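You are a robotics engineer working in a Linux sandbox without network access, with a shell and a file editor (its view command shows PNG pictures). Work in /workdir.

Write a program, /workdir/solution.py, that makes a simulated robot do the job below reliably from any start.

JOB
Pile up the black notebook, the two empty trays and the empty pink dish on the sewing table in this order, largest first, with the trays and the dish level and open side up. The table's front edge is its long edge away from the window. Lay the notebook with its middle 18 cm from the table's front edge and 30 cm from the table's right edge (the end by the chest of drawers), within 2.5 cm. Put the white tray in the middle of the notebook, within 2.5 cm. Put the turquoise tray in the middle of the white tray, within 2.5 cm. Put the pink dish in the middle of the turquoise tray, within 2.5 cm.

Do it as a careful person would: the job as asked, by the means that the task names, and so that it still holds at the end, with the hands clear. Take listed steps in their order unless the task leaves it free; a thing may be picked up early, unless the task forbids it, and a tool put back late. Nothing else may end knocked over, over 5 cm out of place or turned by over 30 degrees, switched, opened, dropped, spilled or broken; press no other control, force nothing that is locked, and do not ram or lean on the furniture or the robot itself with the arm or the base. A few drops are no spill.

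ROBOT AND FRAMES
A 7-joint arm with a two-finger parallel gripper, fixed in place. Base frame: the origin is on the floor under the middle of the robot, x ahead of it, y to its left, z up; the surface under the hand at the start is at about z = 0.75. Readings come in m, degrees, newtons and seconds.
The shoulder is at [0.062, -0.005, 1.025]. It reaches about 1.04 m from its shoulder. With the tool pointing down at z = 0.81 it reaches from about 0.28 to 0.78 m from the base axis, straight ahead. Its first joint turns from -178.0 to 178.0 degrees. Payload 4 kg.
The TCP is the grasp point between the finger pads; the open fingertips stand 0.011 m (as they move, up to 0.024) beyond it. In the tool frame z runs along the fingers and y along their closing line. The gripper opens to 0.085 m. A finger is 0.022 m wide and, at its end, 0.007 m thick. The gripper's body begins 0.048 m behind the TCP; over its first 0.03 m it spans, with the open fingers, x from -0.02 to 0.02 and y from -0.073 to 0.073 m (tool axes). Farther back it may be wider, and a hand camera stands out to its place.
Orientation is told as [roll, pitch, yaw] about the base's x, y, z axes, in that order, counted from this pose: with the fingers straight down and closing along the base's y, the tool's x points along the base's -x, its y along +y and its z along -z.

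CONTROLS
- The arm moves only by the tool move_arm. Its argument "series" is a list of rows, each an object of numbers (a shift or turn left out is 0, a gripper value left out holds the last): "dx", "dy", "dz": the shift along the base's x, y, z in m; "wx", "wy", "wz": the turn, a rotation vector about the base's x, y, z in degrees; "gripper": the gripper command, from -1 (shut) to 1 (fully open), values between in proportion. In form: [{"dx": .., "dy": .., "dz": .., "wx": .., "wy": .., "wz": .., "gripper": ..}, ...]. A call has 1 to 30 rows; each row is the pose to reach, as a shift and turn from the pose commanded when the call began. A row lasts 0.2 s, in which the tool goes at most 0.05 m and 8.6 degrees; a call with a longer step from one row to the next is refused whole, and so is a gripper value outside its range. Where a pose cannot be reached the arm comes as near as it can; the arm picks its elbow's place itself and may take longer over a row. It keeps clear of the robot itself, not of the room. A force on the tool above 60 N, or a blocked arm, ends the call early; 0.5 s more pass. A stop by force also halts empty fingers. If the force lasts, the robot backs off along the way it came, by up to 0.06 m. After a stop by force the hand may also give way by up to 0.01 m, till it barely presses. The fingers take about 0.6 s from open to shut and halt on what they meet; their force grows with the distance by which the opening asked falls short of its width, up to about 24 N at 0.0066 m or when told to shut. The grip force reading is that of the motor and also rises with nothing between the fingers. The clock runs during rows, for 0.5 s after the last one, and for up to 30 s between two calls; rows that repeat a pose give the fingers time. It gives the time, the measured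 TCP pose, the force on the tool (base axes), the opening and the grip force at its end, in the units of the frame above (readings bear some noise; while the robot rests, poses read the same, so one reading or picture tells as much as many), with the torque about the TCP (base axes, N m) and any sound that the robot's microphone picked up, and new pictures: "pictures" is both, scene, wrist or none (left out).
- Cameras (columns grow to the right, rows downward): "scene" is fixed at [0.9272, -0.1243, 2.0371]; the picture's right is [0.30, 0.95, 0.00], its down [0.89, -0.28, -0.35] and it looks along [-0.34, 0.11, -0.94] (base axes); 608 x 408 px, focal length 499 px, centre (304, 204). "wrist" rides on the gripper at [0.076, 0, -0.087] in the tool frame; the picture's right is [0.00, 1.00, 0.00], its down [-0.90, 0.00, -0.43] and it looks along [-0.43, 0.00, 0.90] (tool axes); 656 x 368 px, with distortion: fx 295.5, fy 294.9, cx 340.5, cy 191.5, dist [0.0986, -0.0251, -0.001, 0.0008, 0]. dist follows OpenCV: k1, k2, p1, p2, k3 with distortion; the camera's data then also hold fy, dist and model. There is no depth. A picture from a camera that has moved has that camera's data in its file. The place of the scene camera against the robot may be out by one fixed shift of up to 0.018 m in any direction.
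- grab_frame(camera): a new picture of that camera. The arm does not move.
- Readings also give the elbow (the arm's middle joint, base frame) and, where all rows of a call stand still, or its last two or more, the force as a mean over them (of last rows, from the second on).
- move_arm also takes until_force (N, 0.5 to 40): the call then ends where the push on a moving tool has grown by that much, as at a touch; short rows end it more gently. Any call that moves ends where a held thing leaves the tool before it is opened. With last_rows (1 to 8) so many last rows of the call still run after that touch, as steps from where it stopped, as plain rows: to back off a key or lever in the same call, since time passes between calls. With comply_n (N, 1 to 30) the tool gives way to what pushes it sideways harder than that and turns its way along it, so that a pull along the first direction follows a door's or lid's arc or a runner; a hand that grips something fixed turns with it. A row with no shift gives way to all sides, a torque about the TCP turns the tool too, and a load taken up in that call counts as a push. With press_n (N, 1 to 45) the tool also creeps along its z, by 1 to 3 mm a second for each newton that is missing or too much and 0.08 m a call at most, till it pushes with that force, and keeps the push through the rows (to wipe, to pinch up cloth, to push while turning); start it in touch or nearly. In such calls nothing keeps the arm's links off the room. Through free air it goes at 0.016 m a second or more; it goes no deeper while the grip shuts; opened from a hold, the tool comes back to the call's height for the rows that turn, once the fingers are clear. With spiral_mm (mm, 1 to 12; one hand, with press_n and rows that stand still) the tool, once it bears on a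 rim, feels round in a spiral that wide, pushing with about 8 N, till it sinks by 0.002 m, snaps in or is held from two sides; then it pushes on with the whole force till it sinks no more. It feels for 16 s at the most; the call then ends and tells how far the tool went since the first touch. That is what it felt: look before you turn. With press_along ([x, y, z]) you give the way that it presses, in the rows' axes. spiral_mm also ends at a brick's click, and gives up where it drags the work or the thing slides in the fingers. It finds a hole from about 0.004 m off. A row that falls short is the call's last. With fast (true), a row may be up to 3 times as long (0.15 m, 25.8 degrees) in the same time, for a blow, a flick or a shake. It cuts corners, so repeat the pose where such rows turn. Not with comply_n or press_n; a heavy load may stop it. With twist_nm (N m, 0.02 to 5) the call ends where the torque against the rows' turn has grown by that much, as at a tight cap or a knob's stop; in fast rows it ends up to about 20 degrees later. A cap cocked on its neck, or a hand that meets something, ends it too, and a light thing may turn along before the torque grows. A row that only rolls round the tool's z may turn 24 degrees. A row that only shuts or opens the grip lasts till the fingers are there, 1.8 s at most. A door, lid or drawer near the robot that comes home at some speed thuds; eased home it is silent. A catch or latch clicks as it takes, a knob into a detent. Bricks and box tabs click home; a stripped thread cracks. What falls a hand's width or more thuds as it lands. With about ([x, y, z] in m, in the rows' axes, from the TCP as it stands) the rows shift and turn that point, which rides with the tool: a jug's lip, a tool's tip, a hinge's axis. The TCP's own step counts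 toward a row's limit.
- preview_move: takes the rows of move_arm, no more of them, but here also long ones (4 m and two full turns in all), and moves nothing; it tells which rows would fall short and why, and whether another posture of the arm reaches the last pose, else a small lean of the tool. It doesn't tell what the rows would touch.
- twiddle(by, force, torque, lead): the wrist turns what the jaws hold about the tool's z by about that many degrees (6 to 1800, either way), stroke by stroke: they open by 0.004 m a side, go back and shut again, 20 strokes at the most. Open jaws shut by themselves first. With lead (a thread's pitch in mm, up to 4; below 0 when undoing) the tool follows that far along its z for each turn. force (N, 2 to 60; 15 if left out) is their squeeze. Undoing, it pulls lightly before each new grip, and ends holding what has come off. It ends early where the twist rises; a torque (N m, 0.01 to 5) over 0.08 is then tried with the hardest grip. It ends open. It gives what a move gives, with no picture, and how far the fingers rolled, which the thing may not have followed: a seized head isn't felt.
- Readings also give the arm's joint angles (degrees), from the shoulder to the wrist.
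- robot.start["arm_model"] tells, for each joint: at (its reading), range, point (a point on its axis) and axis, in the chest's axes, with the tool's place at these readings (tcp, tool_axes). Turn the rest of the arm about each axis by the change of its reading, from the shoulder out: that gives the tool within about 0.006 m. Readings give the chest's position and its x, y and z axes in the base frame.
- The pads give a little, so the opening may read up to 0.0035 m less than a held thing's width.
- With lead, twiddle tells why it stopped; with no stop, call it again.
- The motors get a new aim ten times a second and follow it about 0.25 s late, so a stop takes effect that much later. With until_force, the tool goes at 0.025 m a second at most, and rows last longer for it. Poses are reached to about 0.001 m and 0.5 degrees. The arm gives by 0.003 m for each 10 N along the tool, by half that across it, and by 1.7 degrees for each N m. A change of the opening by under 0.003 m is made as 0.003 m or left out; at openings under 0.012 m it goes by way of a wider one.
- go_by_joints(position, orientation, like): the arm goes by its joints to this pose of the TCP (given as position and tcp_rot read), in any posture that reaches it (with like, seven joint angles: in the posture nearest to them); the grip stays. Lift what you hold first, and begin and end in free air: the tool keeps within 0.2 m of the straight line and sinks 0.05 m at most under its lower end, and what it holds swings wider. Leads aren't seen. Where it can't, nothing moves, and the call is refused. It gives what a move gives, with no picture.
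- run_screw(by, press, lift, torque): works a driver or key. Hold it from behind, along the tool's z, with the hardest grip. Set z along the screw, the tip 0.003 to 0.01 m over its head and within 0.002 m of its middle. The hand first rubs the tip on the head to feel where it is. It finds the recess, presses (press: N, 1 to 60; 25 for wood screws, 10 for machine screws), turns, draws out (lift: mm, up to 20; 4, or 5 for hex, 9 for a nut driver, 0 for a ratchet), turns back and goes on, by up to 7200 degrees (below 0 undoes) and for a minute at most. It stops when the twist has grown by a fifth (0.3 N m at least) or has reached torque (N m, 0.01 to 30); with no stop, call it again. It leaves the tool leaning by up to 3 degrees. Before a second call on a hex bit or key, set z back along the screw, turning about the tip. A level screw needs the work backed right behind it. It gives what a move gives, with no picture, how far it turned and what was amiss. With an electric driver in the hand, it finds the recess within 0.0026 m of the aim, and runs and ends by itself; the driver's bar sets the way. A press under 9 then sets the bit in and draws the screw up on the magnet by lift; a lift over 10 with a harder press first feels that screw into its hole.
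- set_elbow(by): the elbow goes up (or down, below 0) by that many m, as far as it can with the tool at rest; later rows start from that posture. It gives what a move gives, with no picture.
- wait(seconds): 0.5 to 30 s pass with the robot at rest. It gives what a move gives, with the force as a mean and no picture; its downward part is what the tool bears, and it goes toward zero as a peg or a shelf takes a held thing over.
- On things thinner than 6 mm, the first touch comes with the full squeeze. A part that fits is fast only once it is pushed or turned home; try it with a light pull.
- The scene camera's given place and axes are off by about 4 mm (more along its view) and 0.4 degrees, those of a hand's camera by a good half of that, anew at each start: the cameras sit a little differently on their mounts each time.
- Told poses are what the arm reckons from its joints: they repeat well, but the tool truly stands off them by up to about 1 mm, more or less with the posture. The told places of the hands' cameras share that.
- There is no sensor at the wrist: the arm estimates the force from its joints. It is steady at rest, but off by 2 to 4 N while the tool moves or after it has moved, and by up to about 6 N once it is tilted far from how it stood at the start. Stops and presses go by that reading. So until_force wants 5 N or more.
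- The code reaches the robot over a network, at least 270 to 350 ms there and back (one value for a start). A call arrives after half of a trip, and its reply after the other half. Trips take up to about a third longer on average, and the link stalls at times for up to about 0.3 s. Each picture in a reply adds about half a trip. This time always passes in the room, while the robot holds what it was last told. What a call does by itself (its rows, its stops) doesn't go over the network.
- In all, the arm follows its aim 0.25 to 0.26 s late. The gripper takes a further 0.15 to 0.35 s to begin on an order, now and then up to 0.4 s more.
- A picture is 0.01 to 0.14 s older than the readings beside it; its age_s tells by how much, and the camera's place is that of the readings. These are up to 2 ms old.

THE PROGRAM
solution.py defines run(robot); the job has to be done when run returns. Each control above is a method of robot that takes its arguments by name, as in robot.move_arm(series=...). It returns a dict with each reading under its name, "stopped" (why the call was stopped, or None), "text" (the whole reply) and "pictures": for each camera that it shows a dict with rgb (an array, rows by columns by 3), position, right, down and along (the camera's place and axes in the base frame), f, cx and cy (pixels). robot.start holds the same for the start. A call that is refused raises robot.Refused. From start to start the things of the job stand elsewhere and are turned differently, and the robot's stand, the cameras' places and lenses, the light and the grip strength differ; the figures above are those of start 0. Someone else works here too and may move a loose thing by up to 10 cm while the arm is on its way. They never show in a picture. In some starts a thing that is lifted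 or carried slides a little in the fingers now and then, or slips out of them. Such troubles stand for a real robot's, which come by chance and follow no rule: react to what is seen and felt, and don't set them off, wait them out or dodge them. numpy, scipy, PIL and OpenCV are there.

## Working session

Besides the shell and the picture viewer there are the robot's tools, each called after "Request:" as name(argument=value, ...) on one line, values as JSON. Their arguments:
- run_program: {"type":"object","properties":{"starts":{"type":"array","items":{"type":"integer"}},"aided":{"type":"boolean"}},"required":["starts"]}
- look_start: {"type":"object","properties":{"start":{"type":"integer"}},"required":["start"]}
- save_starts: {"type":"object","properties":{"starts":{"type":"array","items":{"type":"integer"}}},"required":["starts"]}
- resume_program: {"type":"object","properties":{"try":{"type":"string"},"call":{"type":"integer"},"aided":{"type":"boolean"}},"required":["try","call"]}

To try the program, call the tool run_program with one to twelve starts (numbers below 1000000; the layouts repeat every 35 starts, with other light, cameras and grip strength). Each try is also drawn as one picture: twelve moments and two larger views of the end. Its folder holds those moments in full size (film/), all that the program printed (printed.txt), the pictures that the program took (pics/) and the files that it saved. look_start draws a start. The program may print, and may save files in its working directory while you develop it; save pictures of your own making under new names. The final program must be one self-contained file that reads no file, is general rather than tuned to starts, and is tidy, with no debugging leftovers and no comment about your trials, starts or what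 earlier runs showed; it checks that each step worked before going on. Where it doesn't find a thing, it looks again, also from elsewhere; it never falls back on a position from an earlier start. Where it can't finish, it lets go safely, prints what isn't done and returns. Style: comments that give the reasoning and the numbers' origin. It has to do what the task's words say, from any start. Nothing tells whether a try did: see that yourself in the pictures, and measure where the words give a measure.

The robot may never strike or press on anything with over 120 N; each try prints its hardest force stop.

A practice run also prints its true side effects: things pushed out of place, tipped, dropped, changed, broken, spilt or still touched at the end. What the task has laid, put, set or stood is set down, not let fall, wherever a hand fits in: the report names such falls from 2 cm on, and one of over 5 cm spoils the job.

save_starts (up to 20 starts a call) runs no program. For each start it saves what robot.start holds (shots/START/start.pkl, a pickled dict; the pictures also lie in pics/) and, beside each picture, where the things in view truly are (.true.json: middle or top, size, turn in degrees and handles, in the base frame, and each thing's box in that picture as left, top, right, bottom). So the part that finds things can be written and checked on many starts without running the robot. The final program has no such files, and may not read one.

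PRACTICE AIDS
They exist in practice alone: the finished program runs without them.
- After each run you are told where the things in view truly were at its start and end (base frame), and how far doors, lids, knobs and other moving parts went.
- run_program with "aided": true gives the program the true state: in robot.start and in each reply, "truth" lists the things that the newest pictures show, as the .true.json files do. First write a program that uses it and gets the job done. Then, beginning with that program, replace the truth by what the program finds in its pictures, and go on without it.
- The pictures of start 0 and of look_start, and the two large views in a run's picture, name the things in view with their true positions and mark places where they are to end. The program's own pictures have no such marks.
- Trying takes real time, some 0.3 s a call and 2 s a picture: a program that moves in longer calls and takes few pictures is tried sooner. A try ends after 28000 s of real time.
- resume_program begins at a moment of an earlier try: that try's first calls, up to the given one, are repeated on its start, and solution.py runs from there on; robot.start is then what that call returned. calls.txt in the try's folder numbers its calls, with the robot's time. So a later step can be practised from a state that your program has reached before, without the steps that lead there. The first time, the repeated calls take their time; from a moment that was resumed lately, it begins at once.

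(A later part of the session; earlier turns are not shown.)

Request:
run_program(starts=[57,93,129,165,201,237,273,310,346,382,418,454], aided=true)

```text
start 57: the program ran to its end; ended at 154 s after 95 calls; force stops 0; side effects: none; picture: runs/018_start57/film.png
truly, at the start (base frame, m): notebook middle [0.433, 0.186, 0.756], turned -90.0 degrees; front of the sewing table top [0.405, 0.55, 0.75], turned -90.0 degrees; clip tray middle [0.669, 0.069, 0.759], turned -90.0 degrees; bobbin tray middle [0.654, -0.127, 0.758], turned -90.0 degrees; clip tray top [0.669, 0.069, 0.753], turned -90.0 degrees; button dish middle [0.476, -0.239, 0.762], turned -90.0 degrees; stitch dial middle [0.683, 0.289, 0.984], turned to 0.0 degrees (shut 0.0, open 120.0); stitch length dial middle [0.665, 0.289, 0.9], turned to 60.0 degrees (shut 0.0, open 120.0); sewing machine middle [0.707, 0.437, 0.92], turned -90.0 degrees; handwheel middle [0.75, 0.207, 0.984], turned to 0.0 degrees (shut 0.0, open 360.0); tailor's chalk middle [0.581, 0.13, 0.753], turned -90.0 degrees; power switch middle [0.7, 0.216, 0.796], turned to 24.0 degrees (shut 0.0, open 24.0); accessory drawer middle [0.636, 0.533, 0.778], slid to 0.0 (shut 0.0, open 0.056); bobbin cover catch middle [0.722, 0.513, 0.833], slid to -0.0 (shut 0.0, open 0.004)
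truly, at the end (base frame, m): notebook middle [0.465, -0.007, 0.756], turned -90.0 degrees; front of the sewing table top [0.405, 0.55, 0.75], turned -90.0 degrees; clip tray middle [0.464, -0.014, 0.772], turned 0.0 degrees; bobbin tray middle [0.464, -0.008, 0.775], turned 1.0 degrees; clip tray top [0.464, -0.014, 0.766], turned 0.0 degrees; button dish middle [0.465, -0.007, 0.795], turned -180.0 degrees; tailor's chalk middle [0.581, 0.13, 0.753], turned -90.0 degrees; handwheel middle [0.75, 0.207, 0.984], turned to 0.0 degrees (shut 0.0, open 360.0); stitch length dial middle [0.665, 0.289, 0.9], turned to 60.0 degrees (shut 0.0, open 120.0); power switch middle [0.7, 0.216, 0.796], turned to 24.0 degrees (shut 0.0, open 24.0); stitch dial middle [0.683, 0.289, 0.984], turned to 0.0 degrees (shut 0.0, open 120.0)
truly, parts that move: stitch dial turns from 0 (shut) to 120 (open) degrees: 0 at the start, 0 to 0 on the way, 0 at the end; stitch length dial turns from 0 (shut) to 120 (open) degrees: 60 at the start, 60 to 60 on the way, 60 at the end; handwheel turns from 0 (shut) to 360 (open) degrees: 0 at the start, 0 to 0 on the way, 0 at the end; power switch turns from 0 (shut) to 24 (open) degrees: 24 at the start, 24 to 24 on the way, 24 at the end; accessory drawer slides from 0 (shut) to 56 (open) mm: 0 at the start, 0 to 0 on the way, 0 at the end; bobbin cover catch slides from 0 (shut) to 4 (open) mm: -0 at the start, -0 to -0 on the way, -0 at the end
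The pile is done.

start 93: the program ran to its end; ended at 173 s after 110 calls; force stops 0; side effects: none; picture: runs/018_start93/film.png
truly, at the start (base frame, m): notebook middle [0.437, 0.327, 0.756], turned -90.0 degrees; front of the sewing table top [0.405, 0.6, 0.75], turned -90.0 degrees; clip tray middle [0.645, 0.026, 0.759], turned -90.0 degrees; bobbin tray middle [0.7, -0.17, 0.758], turned -90.0 degrees; clip tray top [0.645, 0.026, 0.753], turned -90.0 degrees; button dish middle [0.51, -0.197, 0.762], turned -90.0 degrees; tailor's chalk middle [0.581, 0.18, 0.753], turned -90.0 degrees; power switch middle [0.7, 0.266, 0.796], turned to 24.0 degrees (shut 0.0, open 24.0)
truly, at the end (base frame, m): notebook middle [0.466, 0.043, 0.756], turned -90.0 degrees; front of the sewing table top [0.405, 0.6, 0.75], turned -90.0 degrees; clip tray middle [0.466, 0.041, 0.772], turned 0.0 degrees; bobbin tray middle [0.466, 0.045, 0.775], turned 0.0 degrees; clip tray top [0.466, 0.041, 0.766], turned 0.0 degrees; button dish middle [0.466, 0.046, 0.795], turned -180.0 degrees; tailor's chalk middle [0.581, 0.18, 0.753], turned -90.0 degrees
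truly, parts that move: power switch turns from 0 (shut) to 24 (open) degrees: 24 at the start, 24 to 24 on the way, 24 at the end; stitch dial turns from 0 (shut) to 120 (open) degrees: 0 at the start, 0 to 0 on the way, 0 at the end; bobbin winder switch slides from 0 (shut) to 7 (open) mm: 0 at the start, 0 to 0 on the way, 0 at the end; handwheel turns from 0 (shut) to 360 (open) degrees: 0 at the start, 0 to 0 on the way, 0 at the end; stitch length dial turns from 0 (shut) to 120 (open) degrees: 60 at the start, 60 to 60 on the way, 60 at the end; accessory drawer slides from 0 (shut) to 56 (open) mm: 0 at the start, 0 to 0 on the way, 0 at the end
The pink dish slipped out of the fingers.
The pile is done.

start 129: the program ran to its end; ended at 156 s after 97 calls; force stops 0; side effects: none; picture: runs/018_start129/film.png
truly, at the start (base frame, m): notebook middle [0.389, 0.071, 0.756], turned -90.0 degrees; clip tray middle [0.788, -0.094, 0.759], turned -90.0 degrees; bobbin tray middle [0.611, -0.063, 0.758], turned -90.0 degrees; clip tray top [0.788, -0.094, 0.753], turned -90.0 degrees; button dish middle [0.347, -0.266, 0.762], turned -90.0 degrees; stitch dial middle [0.633, 0.239, 0.984], turned to 0.0 degrees (shut 0.0, open 120.0); stitch length dial middle [0.615, 0.239, 0.9], turned to 60.0 degrees (shut 0.0, open 120.0); handwheel middle [0.7, 0.157, 0.984], turned to 0.0 degrees (shut 0.0, open 360.0); bobbin winder switch middle [0.681, 0.219, 1.047], slid to 0.0 (shut 0.0, open 0.007); bobbin winder spindle middle [0.692, 0.218, 1.05], turned to 0.0 degrees (shut 0.0, open 360.0); power switch middle [0.65, 0.166, 0.796], turned to 24.0 degrees (shut 0.0, open 24.0); tailor's chalk middle [0.531, 0.08, 0.753], turned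 -90.0 degrees; sewing machine middle [0.657, 0.387, 0.92], turned -90.0 degrees; spool of thread middle [0.718, 0.288, 1.066], turned -90.0 degrees; speed slider middle [0.653, 0.406, 1.004], slid to 0.0 (shut 0.0, open 0.042); bobbin cover catch middle [0.672, 0.463, 0.833], slid to -0.0 (shut 0.0, open 0.004)
truly, at the end (base frame, m): notebook middle [0.417, -0.062, 0.756], turned -90.0 degrees; front of the sewing table top [0.355, 0.5, 0.75], turned -90.0 degrees; clip tray middle [0.418, -0.066, 0.772], turned 0.0 degrees; bobbin tray middle [0.418, -0.061, 0.775], turned 0.0 degrees; clip tray top [0.418, -0.066, 0.766], turned 0.0 degrees; button dish middle [0.418, -0.059, 0.795], turned 180.0 degrees; tailor's chalk middle [0.531, 0.08, 0.753], turned -90.0 degrees; handwheel middle [0.7, 0.157, 0.984], turned to 0.0 degrees (shut 0.0, open 360.0); stitch length dial middle [0.615, 0.239, 0.9], turned to 60.0 degrees (shut 0.0, open 120.0); power switch middle [0.65, 0.166, 0.796], turned to 24.0 degrees (shut 0.0, open 24.0); stitch dial middle [0.633, 0.239, 0.984], turned to 0.0 degrees (shut 0.0, open 120.0); bobbin winder switch middle [0.681, 0.219, 1.047], slid to 0.0 (shut 0.0, open 0.007); bobbin winder spindle middle [0.692, 0.218, 1.05], turned to 0.0 degrees (shut 0.0, open 360.0)
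truly, parts that move: stitch dial turns from 0 (shut) to 120 (open) degrees: 0 at the start, 0 to 0 on the way, 0 at the end; stitch length dial turns from 0 (shut) to 120 (open) degrees: 60 at the start, 60 to 60 on the way, 60 at the end; handwheel turns from 0 (shut) to 360 (open) degrees: 0 at the start, 0 to 0 on the way, 0 at the end; bobbin winder switch slides from 0 (shut) to 7 (open) mm: 0 at the start, 0 to 0 on the way, 0 at the end; bobbin winder spindle turns from 0 (shut) to 360 (open) degrees: 0 at the start, 0 to 0 on the way, 0 at the end; power switch turns from 0 (shut) to 24 (open) degrees: 24 at the start, 24 to 24 on the way, 24 at the end; speed slider slides from 0 (shut) to 42 (open) mm: 0 at the start, 0 to 0 on the way, 0 at the end; bobbin cover catch slides from 0 (shut) to 4 (open) mm: -0 at the start, -0 to -0 on the way, -0 at the end
The pile is done.

start 165: the program ran to its end; ended at 163 s after 95 calls; force stops 0; side effects: none; picture: runs/018_start165/film.png
truly, at the start (base frame, m): notebook middle [0.428, 0.207, 0.756], turned -90.0 degrees; front of the sewing table top [0.355, 0.5, 0.75], turned -90.0 degrees; clip tray middle [0.788, -0.093, 0.759], turned -90.0 degrees; bobbin tray middle [0.657, -0.223, 0.758], turned -90.0 degrees; clip tray top [0.788, -0.093, 0.753], turned -90.0 degrees; button dish middle [0.468, -0.249, 0.762], turned -90.0 degrees; stitch dial middle [0.633, 0.239, 0.984], turned to 0.0 degrees (shut 0.0, open 120.0); stitch length dial middle [0.615, 0.239, 0.9], turned to 60.0 degrees (shut 0.0, open 120.0); bobbin winder switch middle [0.681, 0.219, 1.047], slid to 0.0 (shut 0.0, open 0.007); bobbin winder spindle middle [0.692, 0.218, 1.05], turned to 0.0 degrees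 (shut 0.0, open 360.0); handwheel middle [0.7, 0.157, 0.984], turned to 0.0 degrees (shut 0.0, open 360.0); spool of thread middle [0.718, 0.288, 1.066], turned -90.0 degrees; tailor's chalk middle [0.531, 0.08, 0.753], turned -90.0 degrees; power switch middle [0.65, 0.166, 0.796], turned to 24.0 degrees (shut 0.0, open 24.0); speed slider middle [0.653, 0.406, 1.004], slid to 0.0 (shut 0.0, open 0.042); sewing machine middle [0.657, 0.387, 0.92], turned -90.0 degrees
truly, at the end (base frame, m): notebook middle [0.411, -0.061, 0.756], turned -90.0 degrees; front of the sewing table top [0.355, 0.5, 0.75], turned -90.0 degrees; clip tray middle [0.411, -0.069, 0.772], turned 0.0 degrees; bobbin tray middle [0.41, -0.062, 0.775], turned 0.0 degrees; clip tray top [0.411, -0.069, 0.766], turned 0.0 degrees; button dish middle [0.41, -0.061, 0.795], turned -180.0 degrees; tailor's chalk middle [0.531, 0.08, 0.753], turned -90.0 degrees; handwheel middle [0.7, 0.157, 0.984], turned to 0.0 degrees (shut 0.0, open 360.0); stitch length dial middle [0.615, 0.239, 0.9], turned to 60.0 degrees (shut 0.0, open 120.0); power switch middle [0.65, 0.166, 0.796], turned to 24.0 degrees (shut 0.0, open 24.0); stitch dial middle [0.633, 0.239, 0.984], turned to 0.0 degrees (shut 0.0, open 120.0); bobbin winder switch middle [0.681, 0.219, 1.047], slid to 0.0 (shut 0.0, open 0.007); bobbin winder spindle middle [0.692, 0.218, 1.05], turned to 0.0 degrees (shut 0.0, open 360.0)
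truly, parts that move: stitch dial turns from 0 (shut) to 120 (open) degrees: 0 at the start, 0 to 0 on the way, 0 at the end; stitch length dial turns from 0 (shut) to 120 (open) degrees: 60 at the start, 60 to 60 on the way, 60 at the end; bobbin winder switch slides from 0 (shut) to 7 (open) mm: 0 at the start, 0 to 0 on the way, 0 at the end; bobbin winder spindle turns from 0 (shut) to 360 (open) degrees: 0 at the start, 0 to 0 on the way, 0 at the end; handwheel turns from 0 (shut) to 360 (open) degrees: 0 at the start, 0 to 0 on the way, 0 at the end; power switch turns from 0 (shut) to 24 (open) degrees: 24 at the start, 24 to 24 on the way, 24 at the end; speed slider slides from 0 (shut) to 42 (open) mm: 0 at the start, 0 to 0 on the way, 0 at the end; accessory drawer slides from 0 (shut) to 56 (open) mm: 0 at the start, 0 to 0 on the way, 0 at the end
The pile is done.

start 201: the program ran to its end; ended at 153 s after 95 calls; force stops 0; side effects: none; picture: runs/018_start201/film.png
truly, at the start (base frame, m): notebook middle [0.53, 0.406, 0.756], turned -90.0 degrees; front of the sewing table top [0.455, 0.6, 0.75], turned -90.0 degrees; clip tray middle [0.82, -0.115, 0.759], turned -90.0 degrees; bobbin tray middle [0.692, -0.142, 0.758], turned -90.0 degrees; clip tray top [0.82, -0.115, 0.753], turned -90.0 degrees; button dish middle [0.533, -0.175, 0.762], turned -90.0 degrees; tailor's chalk middle [0.631, 0.18, 0.753], turned -90.0 degrees; handwheel middle [0.8, 0.257, 0.984], turned to 0.0 degrees (shut 0.0, open 360.0); power switch middle [0.75, 0.266, 0.796], turned to 24.0 degrees (shut 0.0, open 24.0)
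truly, at the end (base frame, m): notebook middle [0.504, 0.041, 0.756], turned -90.0 degrees; front of the sewing table top [0.455, 0.6, 0.75], turned -90.0 degrees; clip tray middle [0.504, 0.034, 0.772], turned 0.0 degrees; bobbin tray middle [0.504, 0.039, 0.775], turned 0.0 degrees; clip tray top [0.504, 0.034, 0.766], turned 0.0 degrees; button dish middle [0.505, 0.041, 0.795], turned -180.0 degrees; tailor's chalk middle [0.631, 0.18, 0.753], turned -90.0 degrees; handwheel middle [0.8, 0.257, 0.984], turned to 0.0 degrees (shut 0.0, open 360.0); stitch length dial middle [0.715, 0.339, 0.9], turned to 60.0 degrees (shut 0.0, open 120.0); power switch middle [0.75, 0.266, 0.796], turned to 24.0 degrees (shut 0.0, open 24.0); stitch dial middle [0.733, 0.339, 0.984], turned to 0.0 degrees (shut 0.0, open 120.0); bobbin winder switch middle [0.781, 0.319, 1.047], slid to 0.0 (shut 0.0, open 0.007); bobbin winder spindle middle [0.792, 0.318, 1.05], turned to 0.0 degrees (shut 0.0, open 360.0)
truly, parts that move: handwheel turns from 0 (shut) to 360 (open) degrees: 0 at the start, 0 to 0 on the way, 0 at the end; power switch turns from 0 (shut) to 24 (open) degrees: 24 at the start, 24 to 24 on the way, 24 at the end; stitch dial turns from 0 (shut) to 120 (open) degrees: 0 at the start, 0 to 0 on the way, 0 at the end; bobbin winder switch slides from 0 (shut) to 7 (open) mm: 0 at the start, 0 to 0 on the way, 0 at the end; bobbin winder spindle turns from 0 (shut) to 360 (open) degrees: 0 at the start, 0 to 0 on the way, 0 at the end; stitch length dial turns from 0 (shut) to 120 (open) degrees: 60 at the start, 60 to 60 on the way, 60 at the end; accessory drawer slides from 0 (shut) to 56 (open) mm: 0 at the start, 0 to 0 on the way, 0 at the end
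The pile is done.

start 237: the program ran to its end; ended at 162 s after 97 calls; force stops 0; side effects: none; picture: runs/018_start237/film.png
truly, at the start (base frame, m): notebook middle [0.394, 0.371, 0.756], turned -90.0 degrees; clip tray middle [0.619, -0.01, 0.759], turned -90.0 degrees; bobbin tray middle [0.635, -0.228, 0.758], turned -90.0 degrees; clip tray top [0.619, -0.01, 0.753], turned -90.0 degrees; button dish middle [0.305, -0.208, 0.762], turned -90.0 degrees; tailor's chalk middle [0.531, 0.13, 0.753], turned -90.0 degrees; handwheel middle [0.7, 0.207, 0.984], turned to 0.0 degrees (shut 0.0, open 360.0); power switch middle [0.65, 0.216, 0.796], turned to 24.0 degrees (shut 0.0, open 24.0); stitch length dial middle [0.615, 0.289, 0.9], turned to 60.0 degrees (shut 0.0, open 120.0); sewing machine middle [0.657, 0.437, 0.92], turned -90.0 degrees
truly, at the end (base frame, m): notebook middle [0.409, -0.017, 0.756], turned -90.0 degrees; clip tray middle [0.411, -0.026, 0.772], turned 0.0 degrees; bobbin tray middle [0.411, -0.02, 0.775], turned 0.0 degrees; clip tray top [0.411, -0.026, 0.766], turned 0.0 degrees; button dish middle [0.413, -0.019, 0.795], turned 180.0 degrees; tailor's chalk middle [0.531, 0.13, 0.753], turned -90.0 degrees; handwheel middle [0.7, 0.207, 0.984], turned to 0.0 degrees (shut 0.0, open 360.0); stitch length dial middle [0.615, 0.289, 0.9], turned to 60.0 degrees (shut 0.0, open 120.0)
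truly, parts that move: handwheel turns from 0 (shut) to 360 (open) degrees: 0 at the start, 0 to 0 on the way, 0 at the end; power switch turns from 0 (shut) to 24 (open) degrees: 24 at the start, 24 to 24 on the way, 24 at the end; stitch length dial turns from 0 (shut) to 120 (open) degrees: 60 at the start, 60 to 60 on the way, 60 at the end; bobbin winder switch slides from 0 (shut) to 7 (open) mm: 0 at the start, 0 to 0 on the way, 0 at the end; stitch dial turns from 0 (shut) to 120 (open) degrees: 0 at the start, 0 to 0 on the way, 0 at the end; bobbin winder spindle turns from 0 (shut) to 360 (open) degrees: 0 at the start, 0 to 0 on the way, 0 at the end; accessory drawer slides from 0 (shut) to 56 (open) mm: 0 at the start, 0 to 0 on the way, 0 at the end; bobbin cover catch slides from 0 (shut) to 4 (open) mm: -0 at the start, -0 to -0 on the way, -0 at the end
The pile is done.

start 273: the program ran to its end; ended at 160 s after 97 calls; force stops 0; side effects: none; picture: runs/018_start273/film.png
truly, at the start (base frame, m): notebook middle [0.434, 0.374, 0.756], turned -90.0 degrees; front of the sewing table top [0.405, 0.5, 0.75], turned -90.0 degrees; clip tray middle [0.666, 0.027, 0.759], turned -90.0 degrees; bobbin tray middle [0.704, -0.201, 0.758], turned -90.0 degrees; clip tray top [0.666, 0.027, 0.753], turned -90.0 degrees; button dish middle [0.401, -0.247, 0.762], turned -90.0 degrees; tailor's chalk middle [0.581, 0.08, 0.753], turned -90.0 degrees; handwheel middle [0.75, 0.157, 0.984], turned to 0.0 degrees (shut 0.0, open 360.0); power switch middle [0.7, 0.166, 0.796], turned to 24.0 degrees (shut 0.0, open 24.0); stitch dial middle [0.683, 0.239, 0.984], turned to 0.0 degrees (shut 0.0, open 120.0); stitch length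 dial middle [0.665, 0.239, 0.9], turned to 60.0 degrees (shut 0.0, open 120.0); bobbin winder switch middle [0.731, 0.219, 1.047], slid to 0.0 (shut 0.0, open 0.007); bobbin winder spindle middle [0.742, 0.218, 1.05], turned to 0.0 degrees (shut 0.0, open 360.0)
truly, at the end (base frame, m): notebook middle [0.464, -0.062, 0.756], turned -90.0 degrees; front of the sewing table top [0.405, 0.5, 0.75], turned -90.0 degrees; clip tray middle [0.464, -0.07, 0.772], turned 1.0 degrees; bobbin tray middle [0.464, -0.064, 0.775], turned 1.0 degrees; clip tray top [0.464, -0.07, 0.766], turned 1.0 degrees; button dish middle [0.465, -0.062, 0.795], turned -179.0 degrees; tailor's chalk middle [0.581, 0.08, 0.753], turned -90.0 degrees; handwheel middle [0.75, 0.157, 0.984], turned to 0.0 degrees (shut 0.0, open 360.0); stitch length dial middle [0.665, 0.239, 0.9], turned to 60.0 degrees (shut 0.0, open 120.0); power switch middle [0.7, 0.166, 0.796], turned to 24.0 degrees (shut 0.0, open 24.0); stitch dial middle [0.683, 0.239, 0.984], turned to 0.0 degrees (shut 0.0, open 120.0); bobbin winder switch middle [0.731, 0.219, 1.047], slid to 0.0 (shut 0.0, open 0.007); bobbin winder spindle middle [0.742, 0.218, 1.05], turned to 0.0 degrees (shut 0.0, open 360.0)
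truly, parts that move: handwheel turns from 0 (shut) to 360 (open) degrees: 0 at the start, 0 to 0 on the way, 0 at the end; power switch turns from 0 (shut) to 24 (open) degrees: 24 at the start, 24 to 24 on the way, 24 at the end; stitch dial turns from 0 (shut) to 120 (open) degrees: 0 at the start, 0 to 0 on the way, 0 at the end; stitch length dial turns from 0 (shut) to 120 (open) degrees: 60 at the start, 60 to 60 on the way, 60 at the end; bobbin winder switch slides from 0 (shut) to 7 (open) mm: 0 at the start, 0 to 0 on the way, 0 at the end; bobbin winder spindle turns from 0 (shut) to 360 (open) degrees: 0 at the start, 0 to 0 on the way, 0 at the end; speed slider slides from 0 (shut) to 42 (open) mm: 0 at the start, 0 to 0 on the way, 0 at the end; accessory drawer slides from 0 (shut) to 56 (open) mm: 0 at the start, 0 to 0 on the way, 0 at the end
The pile is done.

start 310: the program ran to its end; ended at 154 s after 100 calls; force stops 0; side effects: none; picture: runs/018_start310/film.png
truly, at the start (base frame, m): notebook middle [0.432, 0.211, 0.756], turned -90.0 degrees; front of the sewing table top [0.405, 0.6, 0.75], turned -90.0 degrees; clip tray middle [0.832, 0.009, 0.759], turned -90.0 degrees; bobbin tray middle [0.72, -0.129, 0.758], turned -90.0 degrees; clip tray top [0.832, 0.009, 0.753], turned -90.0 degrees; button dish middle [0.354, -0.173, 0.762], turned -90.0 degrees; tailor's chalk middle [0.581, 0.18, 0.753], turned -90.0 degrees
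truly, at the end (base frame, m): notebook middle [0.46, 0.037, 0.756], turned -90.0 degrees; front of the sewing table top [0.405, 0.6, 0.75], turned -90.0 degrees; clip tray middle [0.461, 0.028, 0.772], turned 0.0 degrees; bobbin tray middle [0.462, 0.034, 0.775], turned 1.0 degrees; clip tray top [0.461, 0.028, 0.766], turned 0.0 degrees; button dish middle [0.462, 0.034, 0.795], turned -180.0 degrees; tailor's chalk middle [0.581, 0.18, 0.753], turned -90.0 degrees; power switch middle [0.7, 0.266, 0.796], turned to 24.0 degrees (shut 0.0, open 24.0)
truly, parts that move: stitch dial turns from 0 (shut) to 120 (open) degrees: 0 at the start, 0 to 0 on the way, 0 at the end; bobbin winder switch slides from 0 (shut) to 7 (open) mm: 0 at the start, 0 to 0 on the way, 0 at the end; handwheel turns from 0 (shut) to 360 (open) degrees: 0 at the start, 0 to 0 on the way, 0 at the end; stitch length dial turns from 0 (shut) to 120 (open) degrees: 60 at the start, 60 to 60 on the way, 60 at the end; power switch turns from 0 (shut) to 24 (open) degrees: 24 at the start, 24 to 24 on the way, 24 at the end; accessory drawer slides from 0 (shut) to 56 (open) mm: 0 at the start, 0 to 0 on the way, 0 at the end
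The pile is done.

start 346: the program ran to its end; ended at 196 s after 119 calls; force stops 0; side effects: none; picture: runs/018_start346/film.png
truly, at the start (base frame, m): notebook middle [0.477, 0.234, 0.756], turned -90.0 degrees; front of the sewing table top [0.405, 0.5, 0.75], turned -90.0 degrees; clip tray middle [0.85, -0.119, 0.759], turned -90.0 degrees; bobbin tray middle [0.717, -0.298, 0.758], turned -90.0 degrees; clip tray top [0.85, -0.119, 0.753], turned -90.0 degrees; button dish middle [0.488, -0.278, 0.762], turned -90.0 degrees; stitch length dial middle [0.665, 0.239, 0.9], turned to 60.0 degrees (shut 0.0, open 120.0); stitch dial middle [0.683, 0.239, 0.984], turned to 0.0 degrees (shut 0.0, open 120.0); tailor's chalk middle [0.581, 0.08, 0.753], turned -90.0 degrees; bobbin winder switch middle [0.731, 0.219, 1.047], slid to 0.0 (shut 0.0, open 0.007); sewing machine middle [0.707, 0.387, 0.92], turned -90.0 degrees; bobbin winder spindle middle [0.742, 0.218, 1.05], turned to 0.0 degrees (shut 0.0, open 360.0); handwheel middle [0.75, 0.157, 0.984], turned to 0.0 degrees (shut 0.0, open 360.0); accessory drawer middle [0.636, 0.483, 0.778], slid to 0.0 (shut 0.0, open 0.056); spool of thread middle [0.768, 0.288, 1.066], turned -90.0 degrees
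truly, at the end (base frame, m): notebook middle [0.461, -0.057, 0.756], turned -90.0 degrees; front of the sewing table top [0.405, 0.5, 0.75], turned -90.0 degrees; clip tray middle [0.462, -0.065, 0.772], turned 0.0 degrees; bobbin tray middle [0.461, -0.059, 0.775], turned 0.0 degrees; clip tray top [0.462, -0.065, 0.766], turned 0.0 degrees; button dish middle [0.461, -0.058, 0.795], turned 179.0 degrees; tailor's chalk middle [0.581, 0.08, 0.753], turned -90.0 degrees; handwheel middle [0.75, 0.157, 0.984], turned to 0.0 degrees (shut 0.0, open 360.0); stitch length dial middle [0.665, 0.239, 0.9], turned to 60.0 degrees (shut 0.0, open 120.0); power switch middle [0.7, 0.166, 0.796], turned to 24.0 degrees (shut 0.0, open 24.0); stitch dial middle [0.683, 0.239, 0.984], turned to 0.0 degrees (shut 0.0, open 120.0); bobbin winder switch middle [0.731, 0.219, 1.047], slid to 0.0 (shut 0.0, open 0.007); bobbin winder spindle middle [0.742, 0.218, 1.05], turned to 0.0 degrees (shut 0.0, open 360.0)
truly, parts that move: stitch length dial turns from 0 (shut) to 120 (open) degrees: 60 at the start, 60 to 60 on the way, 60 at the end; stitch dial turns from 0 (shut) to 120 (open) degrees: 0 at the start, 0 to 0 on the way, 0 at the end; bobbin winder switch slides from 0 (shut) to 7 (open) mm: 0 at the start, 0 to 0 on the way, 0 at the end; bobbin winder spindle turns from 0 (shut) to 360 (open) degrees: 0 at the start, 0 to 0 on the way, 0 at the end; handwheel turns from 0 (shut) to 360 (open) degrees: 0 at the start, 0 to 0 on the way, 0 at the end; accessory drawer slides from 0 (shut) to 56 (open) mm: 0 at the start, 0 to 0 on the way, 0 at the end; speed slider slides from 0 (shut) to 42 (open) mm: 0 at the start, 0 to 0 on the way, 0 at the end; reverse button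 slides from 0 (shut) to 2 (open) mm: -0 at the start, -0 to -0 on the way, -0 at the end
The pile is done.

start 382: the program ran to its end; ended at 161 s after 97 calls; force stops 0; side effects: none; picture: runs/018_start382/film.png
truly, at the start (base frame, m): notebook middle [0.442, 0.407, 0.756], turned -90.0 degrees; front of the sewing table top [0.405, 0.55, 0.75], turned -90.0 degrees; clip tray middle [0.678, 0.098, 0.759], turned -90.0 degrees; bobbin tray middle [0.723, -0.081, 0.758], turned -90.0 degrees; clip tray top [0.678, 0.098, 0.753], turned -90.0 degrees; button dish middle [0.423, -0.199, 0.762], turned -90.0 degrees
truly, at the end (base frame, m): notebook middle [0.466, -0.011, 0.756], turned -90.0 degrees; front of the sewing table top [0.405, 0.55, 0.75], turned -90.0 degrees; clip tray middle [0.466, -0.017, 0.772], turned 0.0 degrees; bobbin tray middle [0.466, -0.011, 0.775], turned 0.0 degrees; clip tray top [0.466, -0.017, 0.766], turned 0.0 degrees; button dish middle [0.466, -0.01, 0.795], turned -180.0 degrees; tailor's chalk middle [0.581, 0.13, 0.753], turned -90.0 degrees; handwheel middle [0.75, 0.207, 0.984], turned to 0.0 degrees (shut 0.0, open 360.0); stitch length dial middle [0.665, 0.289, 0.9], turned to 60.0 degrees (shut 0.0, open 120.0); power switch middle [0.7, 0.216, 0.796], turned to 24.0 degrees (shut 0.0, open 24.0); stitch dial middle [0.683, 0.289, 0.984], turned to 0.0 degrees (shut 0.0, open 120.0); bobbin winder switch middle [0.731, 0.269, 1.047], slid to 0.0 (shut 0.0, open 0.007); bobbin winder spindle middle [0.742, 0.268, 1.05], turned to 0.0 degrees (shut 0.0, open 360.0)
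truly, parts that move: stitch dial turns from 0 (shut) to 120 (open) degrees: 0 at the start, 0 to 0 on the way, 0 at the end; bobbin winder switch slides from 0 (shut) to 7 (open) mm: 0 at the start, 0 to 0 on the way, 0 at the end; bobbin winder spindle turns from 0 (shut) to 360 (open) degrees: 0 at the start, 0 to 0 on the way, 0 at the end; stitch length dial turns from 0 (shut) to 120 (open) degrees: 60 at the start, 60 to 60 on the way, 60 at the end; handwheel turns from 0 (shut) to 360 (open) degrees: 0 at the start, 0 to 0 on the way, 0 at the end; speed slider slides from 0 (shut) to 42 (open) mm: 0 at the start, 0 to 0 on the way, 0 at the end; power switch turns from 0 (shut) to 24 (open) degrees: 24 at the start, 24 to 24 on the way, 24 at the end; accessory drawer slides from 0 (shut) to 56 (open) mm: 0 at the start, 0 to 0 on the way, 0 at the end
The pile is done.

start 418: the program ran to its end; ended at 194 s after 117 calls; force stops 0; side effects: none; picture: runs/018_start418/film.png
truly, at the start (base frame, m): notebook middle [0.454, 0.448, 0.756], turned -90.0 degrees; front of the sewing table top [0.405, 0.6, 0.75], turned -90.0 degrees; clip tray middle [0.656, 0.077, 0.759], turned -90.0 degrees; bobbin tray middle [0.692, -0.106, 0.758], turned -90.0 degrees; clip tray top [0.656, 0.077, 0.753], turned -90.0 degrees; button dish middle [0.426, -0.136, 0.762], turned -90.0 degrees; stitch length dial middle [0.665, 0.339, 0.9], turned to 60.0 degrees (shut 0.0, open 120.0); stitch dial middle [0.683, 0.339, 0.984], turned to 0.0 degrees (shut 0.0, open 120.0); speed slider middle [0.703, 0.506, 1.004], slid to 0.0 (shut 0.0, open 0.042); tailor's chalk middle [0.581, 0.18, 0.753], turned -90.0 degrees; sewing machine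 middle [0.707, 0.487, 0.92], turned -90.0 degrees; bobbin winder switch middle [0.731, 0.319, 1.047], slid to 0.0 (shut 0.0, open 0.007); accessory drawer middle [0.636, 0.583, 0.778], slid to 0.0 (shut 0.0, open 0.056); bobbin winder spindle middle [0.742, 0.318, 1.05], turned to 0.0 degrees (shut 0.0, open 360.0); power switch middle [0.7, 0.266, 0.796], turned to 24.0 degrees (shut 0.0, open 24.0); handwheel middle [0.75, 0.257, 0.984], turned to 0.0 degrees (shut 0.0, open 360.0)
truly, at the end (base frame, m): notebook middle [0.464, 0.041, 0.756], turned -90.0 degrees; front of the sewing table top [0.405, 0.6, 0.75], turned -90.0 degrees; clip tray middle [0.463, 0.031, 0.772], turned 0.0 degrees; bobbin tray middle [0.463, 0.038, 0.775], turned 0.0 degrees; clip tray top [0.463, 0.031, 0.766], turned 0.0 degrees; button dish middle [0.463, 0.039, 0.795], turned 179.0 degrees; tailor's chalk middle [0.581, 0.18, 0.753], turned -90.0 degrees; handwheel middle [0.75, 0.257, 0.984], turned to 0.0 degrees (shut 0.0, open 360.0); stitch length dial middle [0.665, 0.339, 0.9], turned to 60.0 degrees (shut 0.0, open 120.0); power switch middle [0.7, 0.266, 0.796], turned to 24.0 degrees (shut 0.0, open 24.0); stitch dial middle [0.683, 0.339, 0.984], turned to 0.0 degrees (shut 0.0, open 120.0); bobbin winder switch middle [0.731, 0.319, 1.047], slid to 0.0 (shut 0.0, open 0.007); bobbin winder spindle middle [0.742, 0.318, 1.05], turned to 0.0 degrees (shut 0.0, open 360.0)
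truly, parts that move: stitch length dial turns from 0 (shut) to 120 (open) degrees: 60 at the start, 60 to 60 on the way, 60 at the end; stitch dial turns from 0 (shut) to 120 (open) degrees: 0 at the start, 0 to 0 on the way, 0 at the end; speed slider slides from 0 (shut) to 42 (open) mm: 0 at the start, 0 to 0 on the way, 0 at the end; bobbin winder switch slides from 0 (shut) to 7 (open) mm: 0 at the start, 0 to 0 on the way, 0 at the end; accessory drawer slides from 0 (shut) to 56 (open) mm: 0 at the start, 0 to 0 on the way, 0 at the end; bobbin winder spindle turns from 0 (shut) to 360 (open) degrees: 0 at the start, 0 to 0 on the way, 0 at the end; power switch turns from 0 (shut) to 24 (open) degrees: 24 at the start, 24 to 24 on the way, 24 at the end; handwheel turns from 0 (shut) to 360 (open) degrees: 0 at the start, 0 to 0 on the way, 0 at the end
The white tray slipped out of the fingers.
The turquoise tray slipped out of the fingers.
The pile is done.

start 454: the program ran to its end; ended at 160 s after 104 calls; force stops 0; side effects: none; picture: runs/018_start454/film.png
truly, at the start (base frame, m): notebook middle [0.449, 0.499, 0.756], turned -90.0 degrees; front of the sewing table top [0.455, 0.55, 0.75], turned -90.0 degrees; clip tray middle [0.735, 0.049, 0.759], turned -90.0 degrees; bobbin tray middle [0.703, -0.134, 0.758], turned -90.0 degrees; clip tray top [0.735, 0.049, 0.753], turned -90.0 degrees; button dish middle [0.564, -0.234, 0.762], turned -90.0 degrees; tailor's chalk middle [0.631, 0.13, 0.753], turned -90.0 degrees; handwheel middle [0.8, 0.207, 0.984], turned to 0.0 degrees (shut 0.0, open 360.0)
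truly, at the end (base frame, m): notebook middle [0.516, -0.012, 0.756], turned -90.0 degrees; front of the sewing table top [0.455, 0.55, 0.75], turned -90.0 degrees; clip tray middle [0.518, -0.02, 0.772], turned 0.0 degrees; bobbin tray middle [0.518, -0.014, 0.775], turned 1.0 degrees; clip tray top [0.518, -0.02, 0.766], turned 0.0 degrees; button dish middle [0.518, -0.012, 0.795], turned -179.0 degrees; tailor's chalk middle [0.631, 0.13, 0.753], turned -90.0 degrees; handwheel middle [0.8, 0.207, 0.984], turned to 0.0 degrees (shut 0.0, open 360.0); stitch length dial middle [0.715, 0.289, 0.9], turned to 60.0 degrees (shut 0.0, open 120.0); stitch dial middle [0.733, 0.289, 0.984], turned to 0.0 degrees (shut 0.0, open 120.0); bobbin winder switch middle [0.781, 0.269, 1.047], slid to 0.0 (shut 0.0, open 0.007); bobbin winder spindle middle [0.792, 0.268, 1.05], turned to 0.0 degrees (shut 0.0, open 360.0)
truly, parts that move: handwheel turns from 0 (shut) to 360 (open) degrees: 0 at the start, 0 to 0 on the way, 0 at the end; stitch dial turns from 0 (shut) to 120 (open) degrees: 0 at the start, 0 to 0 on the way, 0 at the end; bobbin winder switch slides from 0 (shut) to 7 (open) mm: 0 at the start, 0 to 0 on the way, 0 at the end; bobbin winder spindle turns from 0 (shut) to 360 (open) degrees: 0 at the start, 0 to 0 on the way, 0 at the end; stitch length dial turns from 0 (shut) to 120 (open) degrees: 60 at the start, 60 to 60 on the way, 60 at the end; accessory drawer slides from 0 (shut) to 56 (open) mm: 0 at the start, 0 to 0 on the way, 0 at the end; speed slider slides from 0 (shut) to 42 (open) mm: 0 at the start, 0 to 0 on the way, 0 at the end; presser foot slides from 0 (shut) to 9 (open) mm: 1 at the start, 1 to 1 on the way, 1 at the end
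The pile is done.
```

```bash
cd /workdir; python3 dev/dg.py 018 | grep -v "no \["
```

```text
018_start129 N W T P | [-2.1 1.7 1.6] 
018_start165 N W T P | [-1.7 -0.6 6.9]
018_start201 N W T P | [1.7 -2.1 -0.6]
     29   grasp [0.0 55.2 30.3] yaw 90 [-0.0 -4.0 0.0] 0.02 room 6.6
018_start237 N W T P | [-4.8 -0.6 5.8]
018_start273 N W T P | [-0.8 0.6 2.8] 
018_start310 N W Ltu Ptu [bobb 67] T P | [-3.5 -2.1 5.6]
018_start382 N W T P | [-1.4 1.9 2.7] 
     31   grasp [0.0 53.5 29.6] yaw 90 [0.0 -0.0 0.0] 0.02 room 7.1
018_start418 N Lwh Pwh Dwh LOST Lwh W Ltu Ptu Dtu LOST Ltu T P | [1.6 1.3 -0.0] 
018_start454 N W Ltu Ptu [bobb 63] Ltu [bobb 30] Ptu Dtu Ltu P | [-2.1 1.5 6.0] 
     55  *tu [732.0 -82.6 750.0] y91.9 t0.0 ERR[-2.0 -3.6 0.0] y-0.1 t0 s0.47 m1.00
     55  tu [732.0 -82.6 750.0] y91.9 t0.0 ERR[-2.0 -3.6 0.0] y-0.1 t0 s0.47 m1.00
018_start57 N W T P | [2.3 -0.2 2.4] 
018_start93 N W T Lpi Ppi Dpi LOST Lpi P | [1.4 2.0 -3.0] 
```

```bash
cd /workdir && cat dev/build.sh && wc -l dev/p*.py && python3 dev/dg.py 018_start346 | head -40
```

```text
#!/bin/sh
cd /workdir
cat dev/p1.py dev/p2.py dev/p3.py dev/p4.py > dev/final.py
if [ "$1" = final ]; then cp dev/final.py solution.py; else cat dev/final.py dev/wrap.py $2 > solution.py; fi
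python3 -m py_compile solution.py && rm -rf __pycache__ && wc -l solution.py
  154 dev/p1.py
  137 dev/p1_old.py
  311 dev/p2.py
  254 dev/p2_old.py
  127 dev/p3.py
  589 dev/p4.py
    9 dev/pm.py
 1581 total
018_start346 N Lno Sl Lno [note 93] Sl Lno W T P | [1.0 -0.7 7.5] 
     105  *no [461.3 -68.2 750.0] y0.0 t0.0 ERR[0.3 -11.2 0.5] y0.0 t0 s0.27 m0.94
     105  no [461.3 -68.2 750.0] y0.0 t0.0 ERR[0.3 -11.2 0.5] y0.0 t0 s0.27 m0.94
     107  *no [462.1 -66.7 750.0] y-0.1 t0.0 ERR[1.1 -9.7 0.5] y-0.1 t0 s0.34 m0.83
```

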